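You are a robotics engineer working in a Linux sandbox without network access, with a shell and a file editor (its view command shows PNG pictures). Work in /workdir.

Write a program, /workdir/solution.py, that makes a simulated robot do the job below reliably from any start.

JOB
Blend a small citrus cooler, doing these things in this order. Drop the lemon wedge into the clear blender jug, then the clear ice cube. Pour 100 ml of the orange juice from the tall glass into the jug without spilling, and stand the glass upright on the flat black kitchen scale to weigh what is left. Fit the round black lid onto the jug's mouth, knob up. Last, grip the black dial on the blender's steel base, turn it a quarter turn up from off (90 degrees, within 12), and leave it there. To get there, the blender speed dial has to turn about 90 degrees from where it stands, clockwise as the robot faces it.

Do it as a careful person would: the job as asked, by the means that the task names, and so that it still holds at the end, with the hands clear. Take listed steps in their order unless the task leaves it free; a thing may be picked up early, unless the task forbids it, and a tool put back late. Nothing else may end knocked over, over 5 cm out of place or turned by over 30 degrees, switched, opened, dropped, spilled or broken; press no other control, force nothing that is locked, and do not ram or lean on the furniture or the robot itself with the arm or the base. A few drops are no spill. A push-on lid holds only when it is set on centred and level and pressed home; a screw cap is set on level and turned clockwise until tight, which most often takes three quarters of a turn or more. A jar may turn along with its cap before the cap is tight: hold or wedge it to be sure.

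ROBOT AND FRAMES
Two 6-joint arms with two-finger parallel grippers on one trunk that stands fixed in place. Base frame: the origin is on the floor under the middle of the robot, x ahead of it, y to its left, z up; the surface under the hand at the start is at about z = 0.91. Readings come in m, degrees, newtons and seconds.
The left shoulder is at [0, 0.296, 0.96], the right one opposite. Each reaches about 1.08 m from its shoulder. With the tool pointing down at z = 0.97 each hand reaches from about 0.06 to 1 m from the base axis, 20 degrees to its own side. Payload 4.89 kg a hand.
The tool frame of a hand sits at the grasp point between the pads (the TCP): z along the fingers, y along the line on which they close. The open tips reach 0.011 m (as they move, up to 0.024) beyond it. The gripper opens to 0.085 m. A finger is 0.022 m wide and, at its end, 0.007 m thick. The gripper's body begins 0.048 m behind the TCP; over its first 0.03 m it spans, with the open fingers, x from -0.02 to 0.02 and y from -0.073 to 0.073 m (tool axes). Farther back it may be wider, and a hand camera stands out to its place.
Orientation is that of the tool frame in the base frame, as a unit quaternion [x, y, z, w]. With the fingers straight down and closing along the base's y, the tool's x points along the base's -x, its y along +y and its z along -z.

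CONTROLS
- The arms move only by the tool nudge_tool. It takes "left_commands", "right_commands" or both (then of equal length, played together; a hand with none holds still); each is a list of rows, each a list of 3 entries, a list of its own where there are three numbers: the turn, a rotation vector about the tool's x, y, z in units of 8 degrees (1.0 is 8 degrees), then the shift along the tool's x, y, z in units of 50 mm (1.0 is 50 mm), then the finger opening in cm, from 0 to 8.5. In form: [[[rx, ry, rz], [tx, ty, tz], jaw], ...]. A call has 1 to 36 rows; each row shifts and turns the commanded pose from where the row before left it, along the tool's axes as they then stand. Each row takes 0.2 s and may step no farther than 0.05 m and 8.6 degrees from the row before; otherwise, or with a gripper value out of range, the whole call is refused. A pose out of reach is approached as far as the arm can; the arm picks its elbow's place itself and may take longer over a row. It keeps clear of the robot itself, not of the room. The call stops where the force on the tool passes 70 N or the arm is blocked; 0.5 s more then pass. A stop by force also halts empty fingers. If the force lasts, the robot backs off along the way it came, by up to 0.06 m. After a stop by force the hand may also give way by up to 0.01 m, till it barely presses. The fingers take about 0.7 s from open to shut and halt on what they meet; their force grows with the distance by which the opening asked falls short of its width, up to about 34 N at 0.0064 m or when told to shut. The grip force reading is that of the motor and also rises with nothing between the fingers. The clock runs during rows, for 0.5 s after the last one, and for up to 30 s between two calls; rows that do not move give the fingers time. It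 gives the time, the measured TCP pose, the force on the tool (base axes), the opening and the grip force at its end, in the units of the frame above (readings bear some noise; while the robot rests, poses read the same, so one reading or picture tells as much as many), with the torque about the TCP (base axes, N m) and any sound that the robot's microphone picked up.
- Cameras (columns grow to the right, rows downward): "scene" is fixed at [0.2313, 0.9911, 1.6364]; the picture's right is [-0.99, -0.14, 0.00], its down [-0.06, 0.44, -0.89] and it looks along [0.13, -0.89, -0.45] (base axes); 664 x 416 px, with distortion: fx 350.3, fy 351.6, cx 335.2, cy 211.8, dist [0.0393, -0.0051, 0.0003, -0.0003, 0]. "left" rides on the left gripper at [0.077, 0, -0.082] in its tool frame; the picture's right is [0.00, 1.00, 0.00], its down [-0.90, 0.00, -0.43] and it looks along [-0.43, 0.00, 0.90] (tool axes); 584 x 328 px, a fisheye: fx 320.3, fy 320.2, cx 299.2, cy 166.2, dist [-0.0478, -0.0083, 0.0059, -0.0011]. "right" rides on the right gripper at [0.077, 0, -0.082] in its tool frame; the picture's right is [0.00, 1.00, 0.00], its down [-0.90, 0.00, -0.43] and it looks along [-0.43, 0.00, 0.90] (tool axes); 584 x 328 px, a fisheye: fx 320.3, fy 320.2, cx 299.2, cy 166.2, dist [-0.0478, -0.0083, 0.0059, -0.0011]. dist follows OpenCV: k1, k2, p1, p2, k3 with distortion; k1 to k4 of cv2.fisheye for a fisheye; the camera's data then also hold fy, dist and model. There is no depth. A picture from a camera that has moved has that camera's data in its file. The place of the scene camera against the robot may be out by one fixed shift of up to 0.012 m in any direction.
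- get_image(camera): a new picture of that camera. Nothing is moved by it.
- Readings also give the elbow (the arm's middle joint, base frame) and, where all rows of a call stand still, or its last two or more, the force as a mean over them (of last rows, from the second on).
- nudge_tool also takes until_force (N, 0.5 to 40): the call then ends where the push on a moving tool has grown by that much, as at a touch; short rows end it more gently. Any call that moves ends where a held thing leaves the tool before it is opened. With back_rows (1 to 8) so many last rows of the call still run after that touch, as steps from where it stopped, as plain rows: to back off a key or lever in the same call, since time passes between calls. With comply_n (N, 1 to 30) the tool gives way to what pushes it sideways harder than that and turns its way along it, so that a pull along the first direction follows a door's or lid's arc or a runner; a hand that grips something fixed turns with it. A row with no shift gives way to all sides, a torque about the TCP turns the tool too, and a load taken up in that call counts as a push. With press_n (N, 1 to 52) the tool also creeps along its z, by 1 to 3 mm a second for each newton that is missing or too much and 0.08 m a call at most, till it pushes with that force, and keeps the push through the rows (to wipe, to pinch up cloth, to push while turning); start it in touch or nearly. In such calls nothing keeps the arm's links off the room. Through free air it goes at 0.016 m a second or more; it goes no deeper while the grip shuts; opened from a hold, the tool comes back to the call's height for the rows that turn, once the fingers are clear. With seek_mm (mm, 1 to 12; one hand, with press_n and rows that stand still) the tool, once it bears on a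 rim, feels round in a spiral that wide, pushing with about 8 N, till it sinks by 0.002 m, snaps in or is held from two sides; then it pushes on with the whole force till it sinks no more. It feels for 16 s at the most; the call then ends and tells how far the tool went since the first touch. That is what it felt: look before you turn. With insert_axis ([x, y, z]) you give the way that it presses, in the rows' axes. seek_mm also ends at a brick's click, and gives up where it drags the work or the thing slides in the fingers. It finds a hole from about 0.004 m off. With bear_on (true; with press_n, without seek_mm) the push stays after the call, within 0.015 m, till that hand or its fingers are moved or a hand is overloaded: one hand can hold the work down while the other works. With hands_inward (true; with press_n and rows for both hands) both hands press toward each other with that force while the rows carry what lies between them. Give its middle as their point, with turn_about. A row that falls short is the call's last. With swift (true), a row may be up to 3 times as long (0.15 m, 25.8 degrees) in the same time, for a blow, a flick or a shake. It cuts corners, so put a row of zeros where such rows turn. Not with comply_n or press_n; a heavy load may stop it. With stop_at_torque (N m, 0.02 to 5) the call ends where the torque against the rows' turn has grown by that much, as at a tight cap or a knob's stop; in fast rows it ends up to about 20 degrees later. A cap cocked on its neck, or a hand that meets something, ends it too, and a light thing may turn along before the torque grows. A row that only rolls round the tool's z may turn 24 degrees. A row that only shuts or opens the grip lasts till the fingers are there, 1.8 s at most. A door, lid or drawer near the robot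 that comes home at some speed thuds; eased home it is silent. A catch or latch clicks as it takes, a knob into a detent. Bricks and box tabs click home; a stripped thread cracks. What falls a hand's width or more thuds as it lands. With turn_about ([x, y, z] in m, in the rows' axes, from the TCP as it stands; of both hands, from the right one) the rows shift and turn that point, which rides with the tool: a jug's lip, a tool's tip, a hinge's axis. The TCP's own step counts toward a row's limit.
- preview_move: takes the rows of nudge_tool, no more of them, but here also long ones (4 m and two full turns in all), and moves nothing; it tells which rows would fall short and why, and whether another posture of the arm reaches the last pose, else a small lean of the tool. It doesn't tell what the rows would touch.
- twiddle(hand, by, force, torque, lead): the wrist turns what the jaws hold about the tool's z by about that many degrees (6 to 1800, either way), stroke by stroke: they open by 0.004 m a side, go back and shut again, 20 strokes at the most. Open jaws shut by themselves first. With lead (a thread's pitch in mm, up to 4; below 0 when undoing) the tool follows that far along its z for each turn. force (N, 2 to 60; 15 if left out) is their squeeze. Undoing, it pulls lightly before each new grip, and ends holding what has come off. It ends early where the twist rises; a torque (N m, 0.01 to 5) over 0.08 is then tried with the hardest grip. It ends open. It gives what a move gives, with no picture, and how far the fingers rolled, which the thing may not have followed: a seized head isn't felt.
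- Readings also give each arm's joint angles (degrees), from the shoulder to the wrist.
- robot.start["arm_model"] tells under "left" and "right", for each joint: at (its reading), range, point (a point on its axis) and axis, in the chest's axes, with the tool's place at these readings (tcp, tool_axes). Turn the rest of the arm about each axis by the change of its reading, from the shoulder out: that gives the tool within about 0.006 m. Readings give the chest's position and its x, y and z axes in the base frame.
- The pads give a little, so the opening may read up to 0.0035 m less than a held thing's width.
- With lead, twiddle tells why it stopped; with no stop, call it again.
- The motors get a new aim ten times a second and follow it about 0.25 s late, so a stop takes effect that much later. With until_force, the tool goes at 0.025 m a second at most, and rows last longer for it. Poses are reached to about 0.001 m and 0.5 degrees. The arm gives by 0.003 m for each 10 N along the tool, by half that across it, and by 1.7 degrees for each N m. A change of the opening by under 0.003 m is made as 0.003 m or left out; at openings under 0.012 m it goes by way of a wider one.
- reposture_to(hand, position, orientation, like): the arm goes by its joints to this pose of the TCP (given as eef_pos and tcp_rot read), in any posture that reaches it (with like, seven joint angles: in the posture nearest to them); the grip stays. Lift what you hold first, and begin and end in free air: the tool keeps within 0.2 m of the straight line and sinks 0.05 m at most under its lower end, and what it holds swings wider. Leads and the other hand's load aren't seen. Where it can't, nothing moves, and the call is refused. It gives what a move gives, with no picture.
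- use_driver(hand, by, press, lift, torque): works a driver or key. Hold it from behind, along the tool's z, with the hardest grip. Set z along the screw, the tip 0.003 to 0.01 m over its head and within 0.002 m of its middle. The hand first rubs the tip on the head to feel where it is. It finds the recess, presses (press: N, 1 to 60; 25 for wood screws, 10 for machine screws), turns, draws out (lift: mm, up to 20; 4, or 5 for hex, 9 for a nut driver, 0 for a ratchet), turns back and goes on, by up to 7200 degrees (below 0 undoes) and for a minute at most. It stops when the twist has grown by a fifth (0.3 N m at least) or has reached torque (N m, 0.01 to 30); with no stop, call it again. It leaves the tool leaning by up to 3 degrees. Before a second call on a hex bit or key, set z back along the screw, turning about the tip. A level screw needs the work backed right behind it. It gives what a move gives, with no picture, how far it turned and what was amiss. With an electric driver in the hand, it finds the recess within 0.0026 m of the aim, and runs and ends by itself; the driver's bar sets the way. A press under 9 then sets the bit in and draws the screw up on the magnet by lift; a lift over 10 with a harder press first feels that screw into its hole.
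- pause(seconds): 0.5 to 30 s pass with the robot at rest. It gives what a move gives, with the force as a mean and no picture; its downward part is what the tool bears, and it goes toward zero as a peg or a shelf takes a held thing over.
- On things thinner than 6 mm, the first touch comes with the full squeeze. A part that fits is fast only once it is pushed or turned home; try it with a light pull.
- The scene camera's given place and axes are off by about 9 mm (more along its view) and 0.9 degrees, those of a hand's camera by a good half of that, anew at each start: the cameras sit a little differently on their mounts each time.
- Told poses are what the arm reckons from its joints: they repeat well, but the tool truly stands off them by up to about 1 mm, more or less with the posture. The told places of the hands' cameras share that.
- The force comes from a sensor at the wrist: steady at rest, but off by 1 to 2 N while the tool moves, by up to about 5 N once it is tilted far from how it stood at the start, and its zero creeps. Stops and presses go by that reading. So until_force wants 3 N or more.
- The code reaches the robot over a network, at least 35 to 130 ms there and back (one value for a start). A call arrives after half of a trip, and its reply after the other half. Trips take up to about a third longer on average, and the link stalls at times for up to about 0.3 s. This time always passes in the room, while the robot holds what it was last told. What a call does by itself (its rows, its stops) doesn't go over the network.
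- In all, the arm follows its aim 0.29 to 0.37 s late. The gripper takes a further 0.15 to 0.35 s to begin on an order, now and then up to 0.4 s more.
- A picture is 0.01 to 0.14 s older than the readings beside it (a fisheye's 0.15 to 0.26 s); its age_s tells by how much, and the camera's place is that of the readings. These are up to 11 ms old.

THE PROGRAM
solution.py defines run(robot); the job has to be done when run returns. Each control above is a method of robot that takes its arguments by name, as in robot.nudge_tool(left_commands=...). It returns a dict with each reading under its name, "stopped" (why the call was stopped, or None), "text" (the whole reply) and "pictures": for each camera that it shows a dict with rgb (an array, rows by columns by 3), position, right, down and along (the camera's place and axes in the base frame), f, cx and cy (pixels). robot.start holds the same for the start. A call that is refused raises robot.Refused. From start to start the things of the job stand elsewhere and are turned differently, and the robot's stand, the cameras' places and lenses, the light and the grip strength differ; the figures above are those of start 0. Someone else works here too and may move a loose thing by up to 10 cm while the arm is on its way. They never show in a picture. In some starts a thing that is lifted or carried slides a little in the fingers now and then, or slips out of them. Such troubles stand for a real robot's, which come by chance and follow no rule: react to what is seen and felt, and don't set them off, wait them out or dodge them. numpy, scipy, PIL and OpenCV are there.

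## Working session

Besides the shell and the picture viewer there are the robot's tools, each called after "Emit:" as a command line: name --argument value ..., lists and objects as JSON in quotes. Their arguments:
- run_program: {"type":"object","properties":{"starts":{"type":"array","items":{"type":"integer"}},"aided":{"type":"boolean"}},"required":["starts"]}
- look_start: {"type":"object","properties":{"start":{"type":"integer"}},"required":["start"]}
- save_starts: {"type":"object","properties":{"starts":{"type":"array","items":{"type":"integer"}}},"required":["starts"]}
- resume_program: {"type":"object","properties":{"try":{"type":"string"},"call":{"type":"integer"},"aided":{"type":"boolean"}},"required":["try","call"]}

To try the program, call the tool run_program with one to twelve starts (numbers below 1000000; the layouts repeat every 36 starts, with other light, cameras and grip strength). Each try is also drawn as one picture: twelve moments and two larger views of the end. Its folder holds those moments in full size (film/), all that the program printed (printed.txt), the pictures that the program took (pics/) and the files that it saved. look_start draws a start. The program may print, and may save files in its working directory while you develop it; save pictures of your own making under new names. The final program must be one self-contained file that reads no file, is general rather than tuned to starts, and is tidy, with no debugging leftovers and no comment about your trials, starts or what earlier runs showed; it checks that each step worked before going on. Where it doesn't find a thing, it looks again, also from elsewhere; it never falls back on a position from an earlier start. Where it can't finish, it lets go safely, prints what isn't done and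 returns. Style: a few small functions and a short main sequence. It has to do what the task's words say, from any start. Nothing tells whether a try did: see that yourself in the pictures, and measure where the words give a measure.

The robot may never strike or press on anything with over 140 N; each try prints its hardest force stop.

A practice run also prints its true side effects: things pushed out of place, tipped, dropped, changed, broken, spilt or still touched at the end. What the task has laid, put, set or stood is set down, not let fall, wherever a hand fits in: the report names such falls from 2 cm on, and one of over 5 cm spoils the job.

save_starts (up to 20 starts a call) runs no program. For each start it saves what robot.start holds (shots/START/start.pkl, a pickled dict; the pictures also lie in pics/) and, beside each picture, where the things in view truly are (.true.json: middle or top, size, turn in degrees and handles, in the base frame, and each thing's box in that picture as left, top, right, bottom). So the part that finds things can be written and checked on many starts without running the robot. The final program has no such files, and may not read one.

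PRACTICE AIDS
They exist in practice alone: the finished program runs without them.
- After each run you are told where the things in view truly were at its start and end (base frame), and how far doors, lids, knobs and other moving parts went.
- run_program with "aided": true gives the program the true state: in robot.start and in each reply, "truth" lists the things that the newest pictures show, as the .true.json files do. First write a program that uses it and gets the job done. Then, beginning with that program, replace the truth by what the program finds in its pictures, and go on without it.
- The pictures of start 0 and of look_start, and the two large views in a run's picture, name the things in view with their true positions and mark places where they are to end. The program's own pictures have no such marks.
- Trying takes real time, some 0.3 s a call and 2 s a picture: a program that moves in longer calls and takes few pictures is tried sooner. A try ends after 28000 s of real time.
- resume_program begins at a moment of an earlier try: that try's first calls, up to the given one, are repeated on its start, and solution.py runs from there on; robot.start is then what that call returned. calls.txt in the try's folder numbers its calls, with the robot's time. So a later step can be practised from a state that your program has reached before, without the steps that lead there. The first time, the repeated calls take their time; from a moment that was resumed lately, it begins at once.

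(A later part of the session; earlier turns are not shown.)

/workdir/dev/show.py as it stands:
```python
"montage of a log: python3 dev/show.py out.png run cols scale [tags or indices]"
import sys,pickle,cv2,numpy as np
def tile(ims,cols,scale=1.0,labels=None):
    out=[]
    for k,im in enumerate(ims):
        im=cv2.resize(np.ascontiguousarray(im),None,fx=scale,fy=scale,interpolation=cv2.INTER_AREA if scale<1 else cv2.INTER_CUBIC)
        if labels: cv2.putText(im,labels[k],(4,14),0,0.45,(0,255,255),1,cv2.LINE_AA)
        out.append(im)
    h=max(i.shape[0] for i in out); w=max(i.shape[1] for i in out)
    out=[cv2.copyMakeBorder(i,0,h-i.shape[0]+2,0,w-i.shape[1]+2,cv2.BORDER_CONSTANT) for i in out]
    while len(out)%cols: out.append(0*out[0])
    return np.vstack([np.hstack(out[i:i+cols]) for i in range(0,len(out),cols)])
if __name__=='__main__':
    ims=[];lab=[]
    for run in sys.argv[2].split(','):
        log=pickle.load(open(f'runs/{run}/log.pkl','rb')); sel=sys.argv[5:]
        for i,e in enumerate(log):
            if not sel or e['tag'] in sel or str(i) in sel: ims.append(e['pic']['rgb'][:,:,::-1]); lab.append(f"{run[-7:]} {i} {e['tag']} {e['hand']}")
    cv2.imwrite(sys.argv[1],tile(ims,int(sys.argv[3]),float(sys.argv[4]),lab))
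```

```bash
cd /workdir && cat src/c_view.py src/d_find.py
```

```text
# ---------------------------------------------------------------- pictures

class View:
    """A picture from a hand's fisheye camera, corrected for how the camera sits on its mount."""

    def __init__(self, picture, pose, gap, mount):
        self.pose = pose
        self.focal = np.array([picture["f"], picture["fy"]])
        self.middle = np.array([picture["cx"], picture["cy"]]) - 0.5
        self.bend = [*picture["dist"][::-1], 1]
        self.rgb = cv2.GaussianBlur(np.asarray(picture["rgb"], np.float32), (0, 0), 0.7)
        self.shade = np.log(self.rgb.mean(2) + 12)
        self.warmth = (self.rgb[..., :2].mean(2) - self.rgb[..., 2]) / (self.rgb.max(2) + 20)
        self.remount(mount)
        self.free = np.pad(np.ones(np.subtract(self.shade.shape, 6), np.float32), 3)
        for solid in finger_solids(gap):
            self.free *= self.outside(pose.p + solid @ pose.R.T)

    def remount(self, mount):
        """Shift and turn the camera from its place on the hand; both in tool axes."""
        tilt = Rotation.from_euler("y", -CAMERA_TILT, degrees=True).as_matrix()
        axes = Rotation.from_rotvec(mount[3:]).as_matrix() @ tilt @ np.array([[0.0, -1, 0], [1, 0, 0], [0, 0, 1]])
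        self.eye, self.axes = self.pose.p + self.pose.R @ (CAMERA + mount[:3]), self.pose.R @ axes
        return self

    def pixels(self, points):
        q = (points - self.eye) @ self.axes
        r = np.hypot(q[..., 0], q[..., 1]) + 1e-12
        angle = np.minimum(np.arctan2(r, q[..., 2]), 1.3)
        return self.middle + self.focal * q[..., :2] * (angle * np.polyval(self.bend, angle**2) / r)[..., None]

    def ground(self, pixels, z):
        """Where the rays through these pixels meet the level plane at height z."""
        d = (np.asarray(pixels, float) - self.middle) / self.focal
        bent = angle = np.linalg.norm(d, axis=-1, keepdims=True)
        for _ in range(6):
            angle = bent / np.polyval(self.bend, angle**2)
        ray = np.concatenate([unit(d) * np.sin(angle), np.cos(angle)], -1) @ self.axes.T
        return self.eye + ray * (z - self.eye[2]) / np.minimum(ray[..., 2:], -1e-3)

    def outside(self, solid, margin=3):
        """A mask of the pixels that do not show the convex solid with these corners."""
        mask = np.ones_like(self.shade)
        ahead = solid[unit(solid - self.eye) @ self.axes[:, 2] > 0.3]
        if len(ahead) > 2:
            hull = cv2.convexHull(self.pixels(ahead).round().astype(np.int32))
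            cv2.polylines(cv2.fillConvexPoly(mask, hull, 0), [hull], True, 0, 2 * margin)
        return mask

    def edges(self, outline):
        """Pixels of an outline's points and the picture's direction to the outline's outer side."""
        ends = self.pixels(outline)
        along = unit(ends[..., 1, :] - ends[..., 0, :])
        return ends[..., 0, :], along[..., ::-1] * [-1, 1]

    def steps(self, image, outline, width):
        """How much the image rises outward across each point of the outline, and whether that is in view."""
        spots, outward = self.edges(outline)
        return sample(image, spots + width * outward) - sample(image, spots - width * outward), sample(self.free, spots)


def sample(image, spots):
    return map_coordinates(image, [spots[..., 1], spots[..., 0]], order=1)


def finger_solids(gap):
    """Corners of two convex solids for each finger, in tool axes."""
    tip, half = tip_reach(gap), gap / 2
    parts = [product((-0.012, 0.012), (half - 0.001, half + 0.008), (tip + 0.001, tip - 0.04)),
             product((-0.02, 0.02), (half - 0.022, half + 0.035), (tip - 0.045, tip - 0.06))]
    return [part * [1, side, 1] for part in map(np.array, map(list, parts)) for side in (1, -1)]


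def path(points):
    """An outline through these points: each is paired with one a little farther on."""
    return np.stack([points[..., :-1, :], points[..., :-1, :] + 0.01 * np.diff(points, axis=-2)], -2) \
        + np.diff(points, axis=-2)[..., None, :] / 2


def polygon(corners, spacing):
    """The outline of a closed polygon; seen from outside, it runs anticlockwise."""
    corners = np.array(corners, float)
    return np.concatenate([path(np.linspace(a, b, 2 + int(np.linalg.norm(b - a) / spacing)))
                           for a, b in zip(corners, np.roll(corners, -1, 0))])


def arc(radius, z, headings):
    """The outline of a level circle round the origin, at these headings."""
    return np.stack([radius * toward(headings + turn) for turn in (0, 0.2)], -2) + z * UP


def camera_mount(view):
    """How the camera sits on the hand, from the bright sides of the open finger tips."""
    strips = np.concatenate([polygon([(0.0115, a, -0.026), (0.0115, b, -0.026), (0.0115, b, 0.0081), (0.0115, a, 0.0081)],
                                     0.0012) for a, b in ((0.0439, 0.0491), (-0.0491, -0.0439))])
    strips = view.pose.p + strips @ view.pose.R.T
    shifts = np.array(list(product(np.arange(-0.015, 0.0151, 0.001), repeat=3)))
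    step, _ = view.steps(np.exp(view.shade / 2), strips[::3] - (shifts @ view.pose.R.T)[:, None, None], 1.5)
    mount = np.r_[shifts[np.tanh(step / 1.8).mean(1).argmin()], 0, 0, 0]
    for reach in (4, 3, 2):
        spots, outward = view.remount(mount).edges(strips)
        offsets = np.arange(-reach, reach + 0.1, 0.25)
        profile = sample(np.exp(view.shade), spots[:, None] + offsets[:, None] * outward[:, None])
        fall = profile[:, :-4] - profile[:, 4:]
        found = spots + offsets[fall.argmax(1) + 2, None] * outward
        good = (fall.max(1) > 2) & (fall.argmax(1) > 0) & (fall.argmax(1) < fall.shape[1] - 1)

        def misfit(m):
            return np.r_[((view.remount(m).pixels(strips[:, 0]) - found) * outward).sum(1)[good], m[3:] / 0.005]
        mount = least_squares(misfit, mount, loss="soft_l1", f_scale=0.3, x_scale=0.001).x
    return mount


# ---------------------------------------------------------------- finding things

def agreement(views, image, outline, contrast):
    """A score from -1 to 1 for each row of parameters: does the image step up outward across its outline?"""
    def score(rows, blur):
        total, seen = 0.0, 0.0
        for view in views:
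            points = outline(view, rows)
            away = np.linalg.norm(points[:, :1, 0] - view.eye, axis=-1, keepdims=True)
            step, free = view.steps(getattr(view, image), points, np.maximum(1.0, 0.8 * blur * view.focal[0] / away))
            total, seen = total + (np.tanh(step / contrast) * free).mean(1), seen + free.mean(1)
        return total / np.maximum(seen + 0.05, 0.45 * len(views) ** 0.5)
    return score


def grid(*ranges):
    """All rows of parameters within these (low, high, step) ranges."""
    return np.stack(np.meshgrid(*[np.arange(a, b + 1e-9, step) for a, b, step in ranges]), -1).reshape(-1, len(ranges))


def best_fit(score, rows, steps):
    """The row of parameters that scores best, refined by ever finer steps, and its score."""
    values = np.concatenate([score(part, steps[0]) for part in np.array_split(rows, 1 + len(rows) // 2000)])
    moves, fits = grid(*[(-1, 1, 1)] * len(steps)), []
    for _ in range(3):
        row, step = rows[values.argmax()], np.array(steps, float)
        values[np.linalg.norm(rows[:, :2] - row[:2], axis=1) < 2.5 * steps[0]] = -9
        while step[0] > 0.00015:
            for _ in range(4):
                row = row + step * moves[(score(row + step * moves, step[0]) - 1e-6 * np.abs(moves).sum(1)).argmax()]
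            step /= 2
        fits.append((score(row[None], 0)[0], row))
    return max(fits, key=lambda fit: fit[0])[::-1]


def placed(outline, rows):
    """The outline moved to each row's x and y, and turned by its third entry if it has one."""
    turns = Rotation.from_euler("z", rows[:, 2] if rows.shape[1] > 2 else 0 * rows[:, 0], degrees=True).as_matrix()
    return outline @ turns.transpose(0, 2, 1)[:, None] + (rows[:, :2] @ np.eye(2, 3))[:, None, None]


def drum_outline(view, places, foot, top, counts):
    """The outline of an upright drum at each place; its foot and top are (radius, height)."""
    to_eye = view.eye[:2] - places
    facing = heading_of(to_eye.T)[:, None]
    half = np.degrees(np.arccos(np.minimum(top[0] / np.linalg.norm(to_eye, axis=1), 1)))[:, None]
    near, side, far = ((np.arange(count) + 0.5) / max(count, 1) for count in counts)
    headings = np.hstack([half * (2 * near - 1), half + 0 * side, half + (360 - 2 * half) * far, 0 * side - half])
    share = np.r_[0 * near, side, 1 + 0 * far, side]
    onward = np.repeat([[0.2, 0], [0, 0.01], [0.2, 0], [0, -0.01]], np.array(counts)[[0, 1, 2, 1]], axis=0)
    points = []
    for turn, rise in (0 * onward.T, onward.T):
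        radius, z = ((a + (b - a) * (share + rise))[..., None] for a, b in zip(foot, top))
        points.append(radius * toward(facing + headings + turn) + z * UP)
    return np.stack(points, -2) + (places @ np.eye(2, 3))[:, None, None]


def plate_outline():
    """The black plate round the dial, from the blender's axis."""
    axes = Rotation.from_euler("y", DIAL_SLOPE - 90, degrees=True).as_matrix()
    return arc(0.0362, 0, np.arange(0, 360, 10)) @ axes.T + [-0.0785, 0, DIAL_HEIGHT - 0.0005]


def fit_blender(views, rows):
    """Where the blender's axis stands, from the dial's plate and the black collar on the steel."""
    def outline(view, rows):
        return np.concatenate([placed(plate_outline(), rows),
                               drum_outline(view, rows, (0.052, COUNTER + 0.15), (0.052, COUNTER + 0.17), (14, 0, 0))], 1)
    return best_fit(agreement(views, "shade", outline, 0.5), rows, (0.006, 0.006))


def fit_lid(views, rows, base=COUNTER):
    def outline(view, rows):
        return drum_outline(view, rows, (LID_RADIUS, base + 0.0123), (LID_RADIUS, base + 0.0218), (20, 0, 24))
    return best_fit(agreement(views, "shade", outline, 0.2), rows, (0.006, 0.006))


def fit_scale(views, rows):
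    """The scale's middle and turn, from its dark slab and its bright display."""
    slab = polygon([(x * 0.109, y * 0.084, PAN_TOP - 0.003) for x, y in ((1, 1), (-1, 1), (-1, -1), (1, -1))], 0.022)
    display = polygon([(x * 0.0126 - 0.0856, y * 0.0304, PAN_TOP) for x, y in ((1, 1), (1, -1), (-1, -1), (-1, 1))], 0.007)
    outline = np.concatenate([slab, display])
    return best_fit(agreement(views, "shade", lambda view, rows: placed(outline, rows), 0.3), rows, (0.008, 0.008, 6))


def fit_juice(views, rows):
    """Where the glass stands and how high its juice is, from the orange column."""
    def outline(view, rows):
        return drum_outline(view, rows[:, :2], (0.027, COUNTER + 0.012), (0.0295, rows[:, 2:]), (10, 12, 14))
    return best_fit(agreement(views, "warmth", outline, -0.2), rows, (0.008, 0.008, 0.008))
```

```bash
cd /workdir && cat dev/g1.py dev/g2.py dev/data.py dev/p4.py
```

```text
import pickle, time
class Dev:
    def __init__(s, robot):
        s.r=robot; s.start=robot.start; s.Refused=robot.Refused; s.T={}; s.log=[]; s.tag='start'; s.last=robot.start; s.note(robot.start)
    def note(s,rep):
        if 'left_eef_pos' in rep: s.last=rep
        for t in rep.get('truth') or []: s.T[t['name']]=t
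        for cam,pic in (rep.get('pictures') or {}).items():
            if cam=='scene': continue
            s.log.append(dict(tag=s.tag,hand=cam,pic=dict(pic,rgb=np.asarray(pic['rgb'],np.uint8)),p=s.last[cam+'_eef_pos'],q=s.last[cam+'_tcp_rot'],gap=s.last[cam+'_finger_gap'],t=s.last['t'],truth=dict(s.T)))
        return rep
    def __getattr__(s,n):
        def call(**k):
            rep=s.note(getattr(s.r,n)(**k))
            extra=[l for l in rep['text'].split('\n') if l and not l.startswith(('left_','right_','chest','t:','left joints','right joints','taken'))]
            if extra: print('   >',rep.get('t'),[e[:110] for e in extra])
            return rep
        return call
    def save(s):
        with open('log.pkl','wb') as f: pickle.dump(s.log,f)

def blocks_of(T,skip=()):
    B=np.array(T['blender speed dial']['pivot'][:2])+[0.081,0]
    b=[block(B,0.087,1.06),block(B,0.07,1.268),block(B+[-0.095,0],0.018,1.013,bottom=0.975),block(B+[-0.08,0],0.004,1.03,(0,0.033),0.958),
       block(B+[0,-0.08],0.012,1.25,(0,0.03),1.115),block(B+[0.118,0.418],0.09,1.13),block(B+[0.118,0.31],0.025,1.11),block(B+[0.02,0.36],0.02,0.96),
       block(B+[-0.15,0.515],0.045,0.99,(0,0.015)),block(B+[0.25,-1.003],0,3,(0.497,0.5)),block(B+[0.88,0],0,3,(0.5,2)),block([-0.11,0],0.04,1.5),block([-0.06,0],0.1,1.62,bottom=1.48),
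       block(B+[-0.022,-0.32],0,0.93,(0.11,0.085))]
    if 'glass' not in skip: b.append(block(T['tall glass']['centre'],0.033,1.06))
    if 'lid' not in skip: b+=[block(T['blender lid']['centre'],0.074,0.935),block(T['blender lid']['centre'],0.026,0.95)]
    if 'ice' not in skip: b.append(block(T['ice cube']['centre'],0.016,0.935))
    return B,b
def plan_pinch(arms,xy,headings,blocks):
    best=(-9,)
    for arm,opening in product(arms,(0.056,0.044)):
        opts=[]
        for h,dh,lean,cant in product(headings,(0,-12,12,-24,24),(0,-12,12,-24,24,36),(0,-10,10,-20,20)):
            R=hanging_hand(h+dh,lean,cant)
            low=max(abs(R[2])@[0.011,g/2+0.007,tip_reach(g)] for g in (0.025,opening))
            g=Pose(at(xy,COUNTER+0.012)-0.012*R[:,2],R); g=raised(g,COUNTER+0.002+low-g.p[2])
            opts.append((g,0.00012*abs(lean)+0.000015*dh*dh+0.00003*cant**2+0.00002*abs((h+dh-arm.heading_to(xy)+180)%360-180)+0.25*(0.056-opening)))
        c=arm.clearance([backed(g,d) for g,_ in opts for d in (0,0.03,0.06,0.09)],blocks,opening).reshape(len(opts),-1).min(1)
        sc=np.minimum(c,0.022)+np.minimum(c-0.008,0)*2-[o[1] for o in opts]-0.01*np.linalg.norm(xy[:2]-arm.shoulder[:2])
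        k=sc.argmax()
        if sc[k]>best[0]: best=(sc[k],arm,opts[k][0],c[k],opening)
    return best[1:]
def close_views(arm,P,blocks,n=2,h0=-20,d0=0.2):
    opts=[(h,pt,d) for h in range(-105,91,15) for pt in (32,45,58,72,85) for d in (d0,d0+0.05,d0+0.12)]
    poses=[viewpoint(P,*o) for o in opts]
    c=arm.clearance(poses,blocks,OPEN)
    eyes=np.array([q.p+q.R@CAMERA for q in poses]); sight=distance_to(blocks,P+(eyes-P)[:,None]*np.linspace(0.12,1,12)[:,None]).min(1)
    cost=np.array([abs(h-h0)/300+abs(pt-55)/100+d*3 for h,pt,d in opts])+9*(c<0.015)+100*np.maximum(0.018-sight,0)
    out=[]
    for k in range(n):
        i=cost.argmin(); out.append(poses[i]); print('   view',opts[i],round(cost[i],2)); cost=cost+np.array([0.6*(abs(o[0]-opts[i][0])<40) for o in opts]); cost[i]=99
    return out
def drop(dev,arm,B,blocks):
    h=arm.heading_to(B)
    poses=[Pose(at(B,JUG_TOP+0.035),hanging_hand(h,l)) for l in (15,30,45)]
    arm.load=np.array([[0,0,0.012,0.036]])
    g=next(q for q in poses if arm.clearance([raised(q,0.07)],blocks)[0]>0)
    arm.travel(raised(g,0.05),blocks); arm.go(g)
    print('   over the jug',arm.gap); dev.tag='held'; arm.look()
    arm.jaws(0.055); arm.load=NO_LOAD; arm.go(raised(g,0.05))
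    arm.opening=OPEN
    dev.tag='dropped'; arm.look()
    arm.travel(arm.home,blocks); arm.look()
def gather(dev):
    L,Rr=Arm(dev,'left'),Arm(dev,'right'); L.other,Rr.other=Rr,L
    T=dev.T
    dev.tag='home'
    for a in (Rr,L): a.go(a.home)
    for a in (Rr,L): a.look()
    B,bl=blocks_of(T)
    dev.tag='search'
    for a,dy,h in [(L,0.27,-10),(L,0.16,-40),(L,0.04,-15),(Rr,-0.06,0),(Rr,-0.18,-15)]:
        if a is Rr and dy==-0.06: L.travel(L.home,bl)
        for pt,d in [(50,0.33),(58,0.33),(65,0.36),(70,0.42)]:
            g=viewpoint(at(B+[-0.12,dy],COUNTER),h,pt,d)
            if a.clearance([g],bl)[0]>0.02: a.travel(g,bl); a.look(); print('search',dy,h,pt,d); break
        else: print('no view',dy,h)
    Rr.travel(Rr.home,bl)
    for name,key in (('lemon wedge','lemon'),('ice cube','ice')):
      for attempt in range(2):
        def heads():
            t=T[name]
            if key=='ice': return [t['yaw']+90*k for k in range(4)]
            c=np.array(t['corners']); i,j=np.unravel_index(np.linalg.norm(c[:,None]-c,axis=-1).argmax(),(len(c),len(c)))
            return [heading_of(c[i]-c[j])+180*k for k in range(2)]
        B,bl=blocks_of(T,(key,)); P=np.array(T[name]['centre'])
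        arm,g,c,op=plan_pinch((L,Rr),P,heads(),bl)
        dev.tag='close_'+key
        for v in close_views(arm,P,bl): arm.travel(v,bl); arm.look()
        if np.linalg.norm(P-T[name]['centre'])>0.002: print('MOVED',name,P,T[name]['centre'],dev.last['t'])
        P=np.array(T[name]['centre']); B,bl=blocks_of(T,(key,))
        arm,g,c,op=plan_pinch((arm,),P,heads(),bl)
        print(name,arm.name,'clear',round(c,3),op,g.p.round(3),g.R[:,2].round(2),g.R[:,0].round(2),dev.last['t'])
        arm.opening=op; arm.travel(backed(g,0.09),bl); dev.tag='hover_'+key; arm.look()
        if np.linalg.norm(P-T[name]['centre'])>0.002: print('MOVED',name,P,T[name]['centre'],dev.last['t']); arm.opening=OPEN; arm.travel(arm.home,bl); continue
        arm.go(backed(g,0.035)); hit=arm.feel(g,5); arm.jaws(0); print('   hit',hit,'gap',arm.gap,arm.pose.p,arm.reply[arm.name+'_wrist_force'])
        try:
            arm.go(backed(g,0.09)); print('   lifted',arm.gap)
            if arm.gap<0.01: raise Trouble('empty')
            drop(dev,arm,B,bl); print('   after',T[name]['centre'],dev.last['t']); break
        except Trouble as e:
            print('TROUBLE',e); arm.look(); arm.load=NO_LOAD; arm.jaws(OPEN); arm.travel(arm.home,bl); arm.look()
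    B,bl=blocks_of(T,('ice',))
    dev.tag='home2'
    for a in (Rr,L): a.look()
    # glass, not gripped
    Rr.flip(); G=np.array(T['tall glass']['centre']); _,bg=blocks_of(T,('ice','glass'))
    hs=np.arange(-30,51,10); gs=[Pose(at(G,0.98),level_hand(h)) for h in hs]
    c=np.array([Rr.clearance([backed(g,d) for d in (0,0.03,0.06,0.09)],bg,OPEN).min() for g in gs]); k=(np.minimum(c,0.03)-0.0001*abs(hs)).argmax(); g=gs[k]
    print('glass',hs[k],c.round(3))
    dev.tag='glass'
    try:
        Rr.travel(raised(backed(g,0.09),0.04),bl); Rr.look()
        if np.linalg.norm(G-T['tall glass']['centre'])>0.002: raise Trouble('MOVED glass')
        Rr.go(backed(g,0.09)); Rr.look()
        if np.linalg.norm(G-T['tall glass']['centre'])>0.002: raise Trouble('MOVED glass')
        Rr.go(g,speed=0.1); Rr.look(); Rr.go(backed(g,0.09))
    except Trouble as e: print('TROUBLE',e,T['tall glass']); B,bl=blocks_of(T,('ice',))
    Rr.travel(Rr.home,bl)
    # lid
    _,bn=blocks_of(T,('ice','lid')); h=L.heading_to(B)
    dev.tag='jug'; L.travel(close_views(L,at(B,JUG_TOP+0.01),bl,1,h,0.21)[0],bl); L.look()
    for attempt in range(2):
        P=np.array(T['blender lid']['centre'])
        opts=[(hh,Pose(at(P,0.9565),hanging_hand(hh,15))) for hh in range(-90,31,15)]
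        c=np.array([L.clearance([backed(g,d) for d in (0,0.04,0.08,0.12)],bn,0.075).min() for _,g in opts]); k=(np.minimum(c,0.03)-0.0001*abs(np.array([o[0] for o in opts])-h)).argmax(); g=opts[k][1]
        print('lid',opts[k][0],c.round(3))
        dev.tag='lid'; L.travel(close_views(L,at(P,0.95),bl,1,opts[k][0],0.22)[0],bl); L.look()
        if np.linalg.norm(P-T['blender lid']['centre'])<0.002: break
        print('MOVED lid',P,T['blender lid']['centre']); B,bl=blocks_of(T,('ice',))
    L.opening=0.075; L.travel(backed(g,0.04),bn); L.look(); L.feel(g,5); L.jaws(0); print('   gap',L.gap)
    c0=g.R.T@(at(P,0.925)-g.p); L.load=np.array([[*(c0+g.R.T@toward(a)*0.055),0.022] for a in range(0,360,30)])
    L.go(raised(g,0.08)); dev.tag='lid_held'; L.look()
    s=Pose(at(B,g.p[2]+JUG_TOP-LID_PLUG-COUNTER),hanging_hand(h,15))
    L.travel(raised(s,0.04),bn); L.look(); L.go(raised(s,0.02)); print('   touch',L.feel(raised(s,-0.01),12),L.pose.p-s.p)
    L.jaws(0.075); L.load=NO_LOAD; L.go(backed(s,0.04)); L.opening=OPEN; bn.append(block(B,0.075,1.293)); L.travel(L.home,bn)
    dev.tag='lid_on'; L.look()
    Rr.travel(Pose(at(B-0.19*toward(25)[:2],1.22),level_hand(25)),bn); Rr.look(); print('   lid',T['blender lid'])
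    D=Pose(at(B-[0.1,0],0.995),level_hand(0,DIAL_SLOPE))
    dev.tag='dial'; Rr.travel(backed(D,0.08),bn); Rr.look(); print('end',dev.last['t'])
def run(robot):
    dev=Dev(robot)
    try: gather(dev)
    except Trouble as e: print('TROUBLE',e)
    finally: dev.save()
import sys,glob,pickle,os,types,numpy as np
sys.path[:0]=['/workdir/dev']
from show import tile
src=''.join(open(f).read() for f in sorted(glob.glob('/workdir/src/*.py')))
exec(compile(src,'src','exec'))
np.set_printoptions(precision=4,suppress=True,linewidth=200)
RUNS=sorted(f.split('/')[-2] for f in glob.glob('/workdir/runs/00[89]*/log.pkl'))
def pose_of(e): return Pose(np.array(e['p']),Rotation.from_quat(e['q']).as_matrix())
def load(run,fresh=False):
    log=pickle.load(open(f'/workdir/runs/{run}/log.pkl','rb')); cache=f'/workdir/dev/cache_{run}.pkl'
    if fresh or not os.path.exists(cache):
        pickle.dump({e['hand']:camera_mount(View(e['pic'],pose_of(e),e['gap'],np.zeros(6))) for e in log[:2]},open(cache,'wb'))
    M=pickle.load(open(cache,'rb')); out=[]
    for i,e in enumerate(log):
        v=View(e['pic'],pose_of(e),e['gap'],M[e['hand']]); v.tag,v.hand,v.T,v.i,v.run,v.raw,v.gap,v.mount,v.pic=e['tag'],e['hand'],e['truth'],i,run,e['pic']['rgb'],e['gap'],M[e['hand']],e['pic']
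        v.B=np.r_[np.array(log[-1]['truth']['blender speed dial']['pivot'][:2])+[0.081,0],0]; out.append(v)
    return out
def draw(v,outlines,scale=1,img=None,color=(0,255,0)):
    im=cv2.resize((v.raw[:,:,::-1] if img is None else img).astype(np.uint8),None,fx=scale,fy=scale,interpolation=cv2.INTER_CUBIC)
    for o in outlines:
        s,n=v.edges(o)
        for a,b in zip(s.reshape(-1,2),n.reshape(-1,2)): cv2.line(im,tuple(np.int32(((a+.5)*scale-.5)*16)),tuple(np.int32(((a+.5+b*2)*scale-.5)*16)),color,1,cv2.LINE_AA,4)
    return im
from data import *
import time
def truth_xy(v,n): return np.array(v.T[n]['centre'][:2])
res={}
for run in RUNS:
    V=load(run); B=V[0].B[:2]; e=V[-1]; out=run[4:]+' '
    for name,sel in (('start',V[:2]),('s+home',V[:4])):
        t=time.time()
        b,sb=fit_blender(sel,grid((0.42,0.8,0.006),(-0.2,0.35,0.006)))
        l,sl=fit_lid(sel,grid((0.28,0.75,0.006),(-0.35,0.6,0.006)))
        s,ss=fit_scale(sel,grid((0.4,0.75,0.008),(-0.5,0.1,0.008),(-12,12,12)))
        g,sg=fit_juice(sel,grid((0.28,0.75,0.008),(-0.4,0.4,0.008),(0.99,1.03,0.02)))
        f=lambda a,b,sc:'%5.1f %5.1f (%.2f) '%(*((a[:2]-b)*1000),sc)
        out+='| B'+f(b,B,sb)+'L'+f(l,truth_xy(V[1],'blender lid'),sl)+'S'+f(s,B+[-0.022,-0.32],ss)+'G'+f(g,truth_xy(V[1],'tall glass'),sg)+'%.3f'%g[2]
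    print(out,round(time.time()-t,1))
```

```bash
cd /workdir/dev && cat show.py mock.py t1.py kin.py tab2.py p5.py p6.py && time python3 p4.py
```

```text
"montage of a log: python3 dev/show.py out.png run cols scale [tags or indices]"
import sys,pickle,cv2,numpy as np
def tile(ims,cols,scale=1.0,labels=None):
    out=[]
    for k,im in enumerate(ims):
        im=cv2.resize(np.ascontiguousarray(im),None,fx=scale,fy=scale,interpolation=cv2.INTER_AREA if scale<1 else cv2.INTER_CUBIC)
        if labels: cv2.putText(im,labels[k],(4,14),0,0.45,(0,255,255),1,cv2.LINE_AA)
        out.append(im)
    h=max(i.shape[0] for i in out); w=max(i.shape[1] for i in out)
    out=[cv2.copyMakeBorder(i,0,h-i.shape[0]+2,0,w-i.shape[1]+2,cv2.BORDER_CONSTANT) for i in out]
    while len(out)%cols: out.append(0*out[0])
    return np.vstack([np.hstack(out[i:i+cols]) for i in range(0,len(out),cols)])
if __name__=='__main__':
    ims=[];lab=[]
    for run in sys.argv[2].split(','):
        log=pickle.load(open(f'runs/{run}/log.pkl','rb')); sel=sys.argv[5:]
        for i,e in enumerate(log):
            if not sel or e['tag'] in sel or str(i) in sel: ims.append(e['pic']['rgb'][:,:,::-1]); lab.append(f"{run[-7:]} {i} {e['tag']} {e['hand']}")
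    cv2.imwrite(sys.argv[1],tile(ims,int(sys.argv[3]),float(sys.argv[4]),lab))
"kinematic stand-in for the robot: checks limits with the real arm model, no pictures"
import sys,pickle,numpy as np; sys.path.insert(0,'/workdir/dev')
from scipy.spatial.transform import Rotation as Rot
from kin import fk,ik,AM
from tab2 import truth
class Refused(Exception): pass
class Mock:
    Refused=Refused
    def __init__(s,n,check=True):
        s.start=pickle.load(open(f'/workdir/shots/{n}/start.pkl','rb')); s.T=truth(n); s.start['truth']=list(s.T.values()); s.st={k:v for k,v in s.start.items() if k!='pictures'}; s.st['text']=''; s.check=check; s.warn=set(); s.hold={}
    def nudge_tool(s,**k):
        s.st=dict(s.st)
        for h in('left','right'):
            rows=k.get(h+'_commands')
            if not rows: continue
            assert len(rows)<=36
            p=np.array(s.st[h+'_eef_pos']);R=Rot.from_quat(s.st[h+'_tcp_rot']).as_matrix(); q=np.array(s.st[h+'_joint angles'],float)
            for r,t,j in rows:
                assert np.linalg.norm(r)*8<=8.6 and np.linalg.norm(t)<=1 and 0<=j<=8.5+1e-9,(r,t,j)
                p=p+R@np.array(t)*.05; R=R@Rot.from_rotvec(np.radians(np.array(r)*8)).as_matrix()
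                s.st['t']+=0.2 if 'until_force' not in k else max(0.2,np.linalg.norm(t)*2)
                if s.check:
                    q0=q.copy(); q0[3]=max(q0[3],8); q,e=ik(h,p,R,q0); rg=np.array(AM[h]['range'])
                    if e>0.02 or np.any(q<rg[:,0]-.5) or np.any(q>rg[:,1]+.5): print('  LIMIT',h,p.round(3),q.round(),round(e,3))
            s.st[h+'_eef_pos']=p.tolist(); s.st[h+'_tcp_rot']=Rot.from_matrix(R).as_quat().tolist(); s.st[h+'_joint angles']=q.tolist()
            if j>0: s.hold[h]=None
            elif not s.hold.get(h): s.hold[h]=0.03 if p[2]<0.948 else 0.0515 if p[2]<0.97 else 0.0336 if abs(p[1]-s.T['blender speed dial']['centre'][1])<0.01 else 0.0624
            s.st[h+'_finger_gap']=s.hold[h] or j/100
        s.st['t']+=0.6
        return s.st
    def reposture_to(s,hand,position,orientation,like):
        s.st=dict(s.st); q,e=ik(hand,np.array(position),Rot.from_quat(orientation).as_matrix(),like); s.st['t']+=5
        s.st.update({hand+'_eef_pos':position,hand+'_tcp_rot':orientation,hand+'_joint angles':q.tolist()}); return s.st
    def get_image(s,camera): return dict(text='',pictures={camera:s.start['pictures'][camera]})
    def pause(s,seconds): s.st['t']+=seconds; return s.st
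import sys,os,time; sys.path[:0]=['/workdir','/workdir/dev']
from mock import *
import solution
solution.Dev.save=lambda s:None
for n in map(int,sys.argv[1:]):
    t=time.time(); print('==',n); solution.run(Mock(n)); print('cpu',time.time()-t)
import pickle,numpy as np
from scipy.spatial.transform import Rotation as Rot
from scipy.optimize import least_squares
S=pickle.load(open('/workdir/shots/0/start.pkl','rb'))
AM=S['arm_model']; CH=np.array(S['chest position'])
def fk(hand,q,AM=AM):
    m=AM[hand]; R=np.eye(3); t=np.zeros(3); pts=[]
    for i in range(7):
        p=np.array(m['point'][i]); a=np.array(m['axis'][i])
        pts.append(R@p+t+CH)
        if i==2: continue
        r=Rot.from_rotvec(a/np.linalg.norm(a)*np.radians(q[i]-m['at'][i])).as_matrix()
        t=t+R@(p-r@p); R=R@r
    return R@np.array(m['tcp'])+t+CH, R@np.array(m['tool_axes']).T, np.array(pts)
def ik(hand,p,R,q0):
    idx=[0,1,3,4,5,6]
    def f(x):
        q=np.zeros(7);q[idx]=x
        a,b,_=fk(hand,q)
        return np.r_[(a-p)*5,Rot.from_matrix(b@R.T).as_rotvec()]
    r=least_squares(f,np.array(q0,float)[idx],method='lm')
    q=np.zeros(7);q[idx]=r.x
    return q,np.linalg.norm(r.fun)
def allik(hand,p,R,n=60):
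    rng=np.random.default_rng(0); rg=np.array(AM[hand]['range']); out=[]
    for k in range(n):
        q,e=ik(hand,p,R,rng.uniform(rg[:,0],rg[:,1]))
        if e>1e-4: continue
        mid=rg.mean(1); q=(q-mid+180)%360-180+mid; q[2]=0
        if np.any(q<rg[:,0]-1e-6) or np.any(q>rg[:,1]+1e-6): continue
        if not any(np.abs(q-o).max()<1 for o in out): out.append(q)
    return out
def ori(yaw,pitch,roll):
    "fingers along heading yaw, pitched down by pitch; roll 0 = camera on top/far side"
    y,p=np.radians([yaw,pitch])
    z=np.array([np.cos(y)*np.cos(p),np.sin(y)*np.cos(p),-np.sin(p)])
    x=np.array([np.cos(y)*np.sin(p),np.sin(y)*np.sin(p),np.cos(p)])
    return np.c_[x,np.cross(z,x),z]@Rot.from_euler('z',roll,degrees=True).as_matrix()
if __name__=='__main__':
    np.set_printoptions(precision=2,suppress=True,linewidth=200)
    for name,hand,p,o in [('glass','right',[.49,-.15,1.0],(0,0,0)),('glass','right',[.49,-.15,1.0],(0,30,0)),('glass','right',[.36,-.15,1.0],(0,0,0)),('glass','right',[.36,-.15,1.0],(0,30,0)),('glass','right',[.36,-.15,1.0],(30,30,0)),('scale','right',[.546,-.3,1.02],(0,30,0)),('scale','left',[.546,-.3,1.02],(-30,30,0)),('pour','right',[.55,-.1,1.3],(0,0,-75)),('dial','right',[.457,.02,.995],(0,3,0)),('dial','left',[.457,.02,.995],(0,3,0))]:
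        print(name,hand,p,o)
        for q in allik(hand,np.array(p),ori(*o)):
            print('   ',q,'elbow',fk(hand,q)[2][3],'w1',fk(hand,q)[2][4],'w2',fk(hand,q)[2][5])
import json,pickle,glob,numpy as np
def truth(s):
    T={}
    for c in ['scene','left','right']:
        for t in json.load(open(f'shots/{s}/pics/000_{c}.true.json'))['things']:
            T.setdefault(t['name'],t)
    return T
if __name__=='__main__':
  for s in range(36):
    T=truth(s)
    st=pickle.load(open(f'shots/{s}/start.pkl','rb'))
    g=lambda n,k='centre':T[n][k][:2] if n in T else None
    d=T.get('blender speed dial')
    b=np.array([T['blender jug']['handles'][0][0],d['centre'][1]]) if d else None
    rel=lambda n:(np.round(np.array(g(n))-b,3).tolist() if n in T else None)
    print(s,'bl',b,T['blender jug']['yaw'],'lem',rel('lemon wedge'),'ice',rel('ice cube'),'gl',rel('tall glass'),'lid',rel('blender lid'),'pan',np.round(np.array(g('kitchen scale pan','top'))-b,3) if 'kitchen scale pan' in T else None,'Rz',st['right_eef_pos'][2],st['left_eef_pos'][2], [n for n in T if n not in ('lemon wedge','ice cube','tall glass','blender lid','kitchen scale pan','blender jug','blender speed dial','kitchen scale tare button','kitchen scale','blender','blender drive')])
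from data import *
from scipy.sparse import lil_matrix
names='dcx dcy sx sy0 sy1 sz0 sz1 lr lz0 lz1 pr px pz dx dhx dhy cr cz'.split()
G0=np.array([0,0,0.011,0.0448,0.0499,-0.025,0.0094,0.073,0.013,0.021,0.0352,0.081,0.084,-0.086,0.0133,0.031,0.052,0.15])
def model(kind,v,G):
    g=dict(zip(names,G))
    if kind=='strip':
        S=[]
        for a,b in ((g['sy0'],g['sy1']),(-g['sy1'],-g['sy0'])):
            c=np.array([(g['sx'],a,g['sz0']),(g['sx'],b,g['sz0']),(g['sx'],b,g['sz1']),(g['sx'],a,g['sz1'])])
            S+=[path(np.linspace(p,q,n)) for p,q,n in zip(c,np.roll(c,-1,0),(5,14,5,14))]
        return v.pose.p+np.concatenate(S)@v.pose.R.T
    if kind=='lid': return drum_outline(v,np.array([v.T['blender lid']['centre'][:2]]),(g['lr'],COUNTER+g['lz0']),(g['lr'],COUNTER+g['lz1']),(14,0,18))[0]
    if kind=='plate': return arc(g['pr'],0,np.arange(-100,101,10))@Rotation.from_euler("y",DIAL_SLOPE-90,degrees=True).as_matrix().T+[-g['px'],0,COUNTER+g['pz']]+v.B
    if kind=='collar': return drum_outline(v,v.B[None,:2],(g['cr'],COUNTER+g['cz']),(g['cr'],COUNTER+0.17),(10,0,0))[0]
    if kind=='disp':
        c=np.array([(x*g['dhx']+g['dx']-0.022,y*g['dhy']-0.32,PAN_TOP) for x,y in ((1,1),(1,-1),(-1,-1),(-1,1))])+v.B
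        return np.concatenate([path(np.linspace(p,q,n)) for p,q,n in zip(c,np.roll(c,-1,0),(6,3,6,3))])
def find(v,o,sign,reach,thr):
    s,n=v.edges(o); off=np.arange(-reach,reach+.1,.125); pr=sample(np.exp(v.shade),s[:,None]+off[:,None]*n[:,None])*sign
    d=pr[:,8:]-pr[:,:-8]; k=d.argmax(1); return s+off[k+4,None]*n,n,(d.max(1)>thr)&(k>0)&(k<d.shape[1]-1)
obs=[];M=[]
for run in RUNS:
    V=load(run)
    if len(V)<10: continue
    for h in('left','right'):
        W=[v for v in V if v.hand==h and v.gap>0.084 and v.tag in('start','home','search','close_ice','close_lemon','lid','dial','glass')]
        M.append(W[0].mount)
        for j,v in enumerate(W):
            v.mid0=v.middle.copy()
            for kind in('strip','lid','plate','disp','collar'):
                if kind=='strip' and j>2: continue
                if kind=='lid' and v.tag=='dial': continue
                o=model(kind,v,G0); e,n,ok=find(v,o,-1 if kind=='strip' else 1,3.5,2 if kind=='strip' else 6)
                if kind!='strip': ok&=sample(v.free,e)>0.9
                if ok.mean()>0.6: obs.append((len(M)-1,v,kind,e,n,ok))
print(len(obs)); nG=len(G0)
def res(x):
    G=x[:nG]; out=[]
    for k,v,kind,e,n,ok in obs:
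        v.remount(x[nG+6*k:nG+6*k+6]); v.middle=v.mid0+G[:2]
        out.append(((v.pixels(model(kind,v,G)[:,0])-e)*n).sum(1)[ok])
    return np.concatenate(out+[(x[nG:].reshape(-1,6)/[.005,.005,.005,.005,.005,.005]).ravel()*0.5])
x=np.r_[G0,np.ravel(M)]; m=len(res(x)); J=lil_matrix((m,len(x))); i=0
for k,v,kind,e,n,ok in obs:
    J[i:i+ok.sum(),:nG]=1; J[i:i+ok.sum(),nG+6*k:nG+6*k+6]=1; i+=ok.sum()
for k in range(len(x)-nG): J[i+k,nG+k]=1
sc=np.full(len(x),0.001); sc[:2]=1
r=least_squares(res,x,jac_sparsity=J,loss='soft_l1',f_scale=0.4,x_scale=sc,max_nfev=12)
print(dict(zip(names,r.x[:nG].round(4).tolist()))); X=r.x[nG:].reshape(-1,6)*[1000,1000,1000,57.3,57.3,57.3]; X0=np.array(M)*[1000,1000,1000,57.3,57.3,57.3]
print('mean',X.mean(0),'sd',X.std(0)); print('diff',(X-X0).mean(0),(X-X0).std(0),np.median(np.abs(r.fun)))
pickle.dump(r.x,open('joint.pkl','wb'))
from data import *
ims=[];lab=[]
for run in RUNS:
    V=load(run,True)
    if len(V)<10: continue
    P=np.array(V[8].T['ice cube']['centre']); W=[]
    for v in V[:18]:
        uv=v.pixels(P); 
        if sample(v.free,uv[None])[0]>0.9 and v.tag not in('held','dropped','start'): W.append((v.tag!='home' and v.tag!='search',np.linalg.norm(v.eye-P),v))
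    a=sorted([w for w in W if not w[0]],key=lambda w:w[1])[:5]; b=[w for w in W if w[2].tag in('close_ice','hover_ice')]
    for w in a+[None]*(5-len(a))+b+[None]*(3-len(b)):
        if w is None: ims.append(np.zeros((100,100,3),np.uint8)); lab.append(''); continue
        v=w[2]; uv=v.pixels(P); r=int(0.04*320/w[1]); c=cv2.getRectSubPix(v.raw[:,:,::-1].copy(),(2*r,2*r),tuple(uv.astype(float)))
        ims.append(cv2.resize(c,(100,100),interpolation=cv2.INTER_CUBIC)); lab.append('%s %d'%(run[9:],v.i))
cv2.imwrite('v.png',tile(ims,16,1.15,lab))
start13 | B  2.9  -1.1 (0.52) L  3.2  -0.8 (0.89) S  3.0  -0.7 (0.67) G  0.0   0.3 (0.62) 1.004| B  2.2  -1.1 (0.52) L  1.7   0.1 (0.86) S  2.3  -1.0 (0.69) G  0.3  -1.2 (0.64) 1.003 3.1
start19 | B -0.2  -1.9 (0.53) L -1.2  -4.8 (0.88) S -1.0  -0.2 (0.69) G -3.2  -1.0 (0.62) 1.010| B -0.7  -1.9 (0.56) L -1.0  -3.3 (0.91) S -0.7  -0.5 (0.71) G -4.7  -1.5 (0.63) 1.006 2.9
start22 | B -0.4  -1.4 (0.48) L -2.0   0.6 (0.80) S  0.0   0.8 (0.68) G  0.0  -1.2 (0.56) 1.003| B -0.9  -1.6 (0.50) L -1.4   0.4 (0.86) S  0.3   0.5 (0.64) G -2.2  -1.0 (0.57) 1.004 2.7
start27 | B -0.4  -1.1 (0.53) L  0.3   0.1 (0.76) S -0.5  -0.7 (0.68) G -0.5   0.5 (0.54) 0.999| B  0.0  -0.6 (0.56) L -0.4   0.1 (0.87) S  0.0  -0.5 (0.62) G -1.0   0.0 (0.60) 1.001 2.8
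start361 | B  0.8  -0.4 (0.48) L -0.7   0.2 (0.89) S -0.2  -0.2 (0.60) G  4.0  -3.7 (0.66) 0.989| B -1.5  -1.2 (0.51) L -0.9   0.0 (0.89) S -0.5   0.0 (0.56) G  2.3  -1.5 (0.64) 0.998 2.8
start362 | B  0.0  -1.3 (0.52) L -1.9  -0.4 (0.75) S  1.0  -1.0 (0.74) G -0.5  -0.2 (0.63) 1.004| B  0.2  -0.7 (0.55) L -1.1  -0.4 (0.79) S  1.5  -0.7 (0.69) G -0.7  -0.5 (0.67) 1.004 2.9
start367 | B -0.2  -1.9 (0.53) L -0.8  -2.7 (0.97) S -1.0  -2.7 (0.71) G  1.3  -3.2 (0.64) 0.999| B -0.2  -1.9 (0.54) L -0.2  -1.4 (0.97) S -0.7  -2.7 (0.67) G  0.0  -4.0 (0.61) 1.000 2.9
start368 | B  2.2   0.2 (0.46) L  0.1  -2.0 (0.89) S  0.8   0.5 (0.73) G -1.5   1.0 (0.57) 1.003| B  2.0   0.9 (0.49) L  0.3   0.3 (0.90) S  1.0   0.8 (0.71) G -1.2   1.0 (0.60) 1.003 2.9
start369 | B  1.5  -1.2 (0.51) L  0.3   0.1 (0.92) S  0.0  -0.7 (0.68) G -1.7  -2.0 (0.52) 0.996| B  0.9  -1.6 (0.52) L -0.7  -1.1 (0.91) S  0.5  -0.5 (0.66) G -1.0  -1.5 (0.58) 1.002 2.9
start371 | B -0.6  -1.1 (0.54) L -1.8  -3.0 (0.80) S -1.7  -0.2 (0.74) G -1.0  -0.7 (0.61) 1.002| B -1.1  -0.3 (0.54) L -2.2  -0.9 (0.82) S -1.5  -0.5 (0.75) G -1.7  -1.2 (0.61) 1.002 3.0
start373 | B  2.0  -0.5 (0.52) L -0.2  -0.2 (0.91) S  1.8  -1.2 (0.62) G  0.0   1.5 (0.60) 1.010| B  2.0  -0.5 (0.52) L -0.2  -0.2 (0.91) S  1.8  -1.2 (0.62) G  0.0   1.5 (0.60) 1.010 1.4
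start376 | B  0.9  -0.4 (0.50) L -1.7  -0.7 (0.92) S  0.5   0.5 (0.73) G  1.3  -1.2 (0.61) 1.003| B  0.6  -0.4 (0.55) L -1.5  -0.1 (0.94) S  0.5   0.3 (0.73) G  0.0  -1.0 (0.63) 1.004 2.9
start378 | B  2.4   0.5 (0.50) L  0.5   1.0 (0.95) S  2.3   1.0 (0.71) G  1.8  -1.2 (0.55) 1.003| B  2.8   0.3 (0.54) L  0.5   0.6 (0.96) S  2.5   0.3 (0.69) G  0.0  -0.7 (0.58) 1.006 3.0
start384 | B  2.9  -1.2 (0.40) L  0.3  -1.5 (0.66) S  1.8  -0.5 (0.71) G  0.5  -0.2 (0.42) 1.002| B  2.6  -0.8 (0.46) L  0.9  -0.4 (0.82) S  2.3  -0.5 (0.64) G  0.5  -1.0 (0.51) 1.004 3.0
start390 | B  1.1  -0.7 (0.48) L -0.4  -0.2 (0.95) S  0.8  -1.7 (0.70) G  1.0  -1.7 (0.58) 0.999| B  1.3  -0.7 (0.49) L  0.3   0.2 (0.95) S  1.0  -2.0 (0.69) G  0.8  -1.7 (0.63) 0.999 3.1
start391 | B -0.1  -4.3 (0.59) L  0.9  -4.0 (0.97) S  0.0  -4.7 (0.75) G -1.0  -4.5 (0.60) 1.002| B -0.1  -3.7 (0.59) L  0.7  -3.4 (0.98) S -0.2  -4.0 (0.72) G -2.0  -4.0 (0.67) 1.004 3.0
real	1m15.109s
user	1m14.672s
sys	0m0.608s
```

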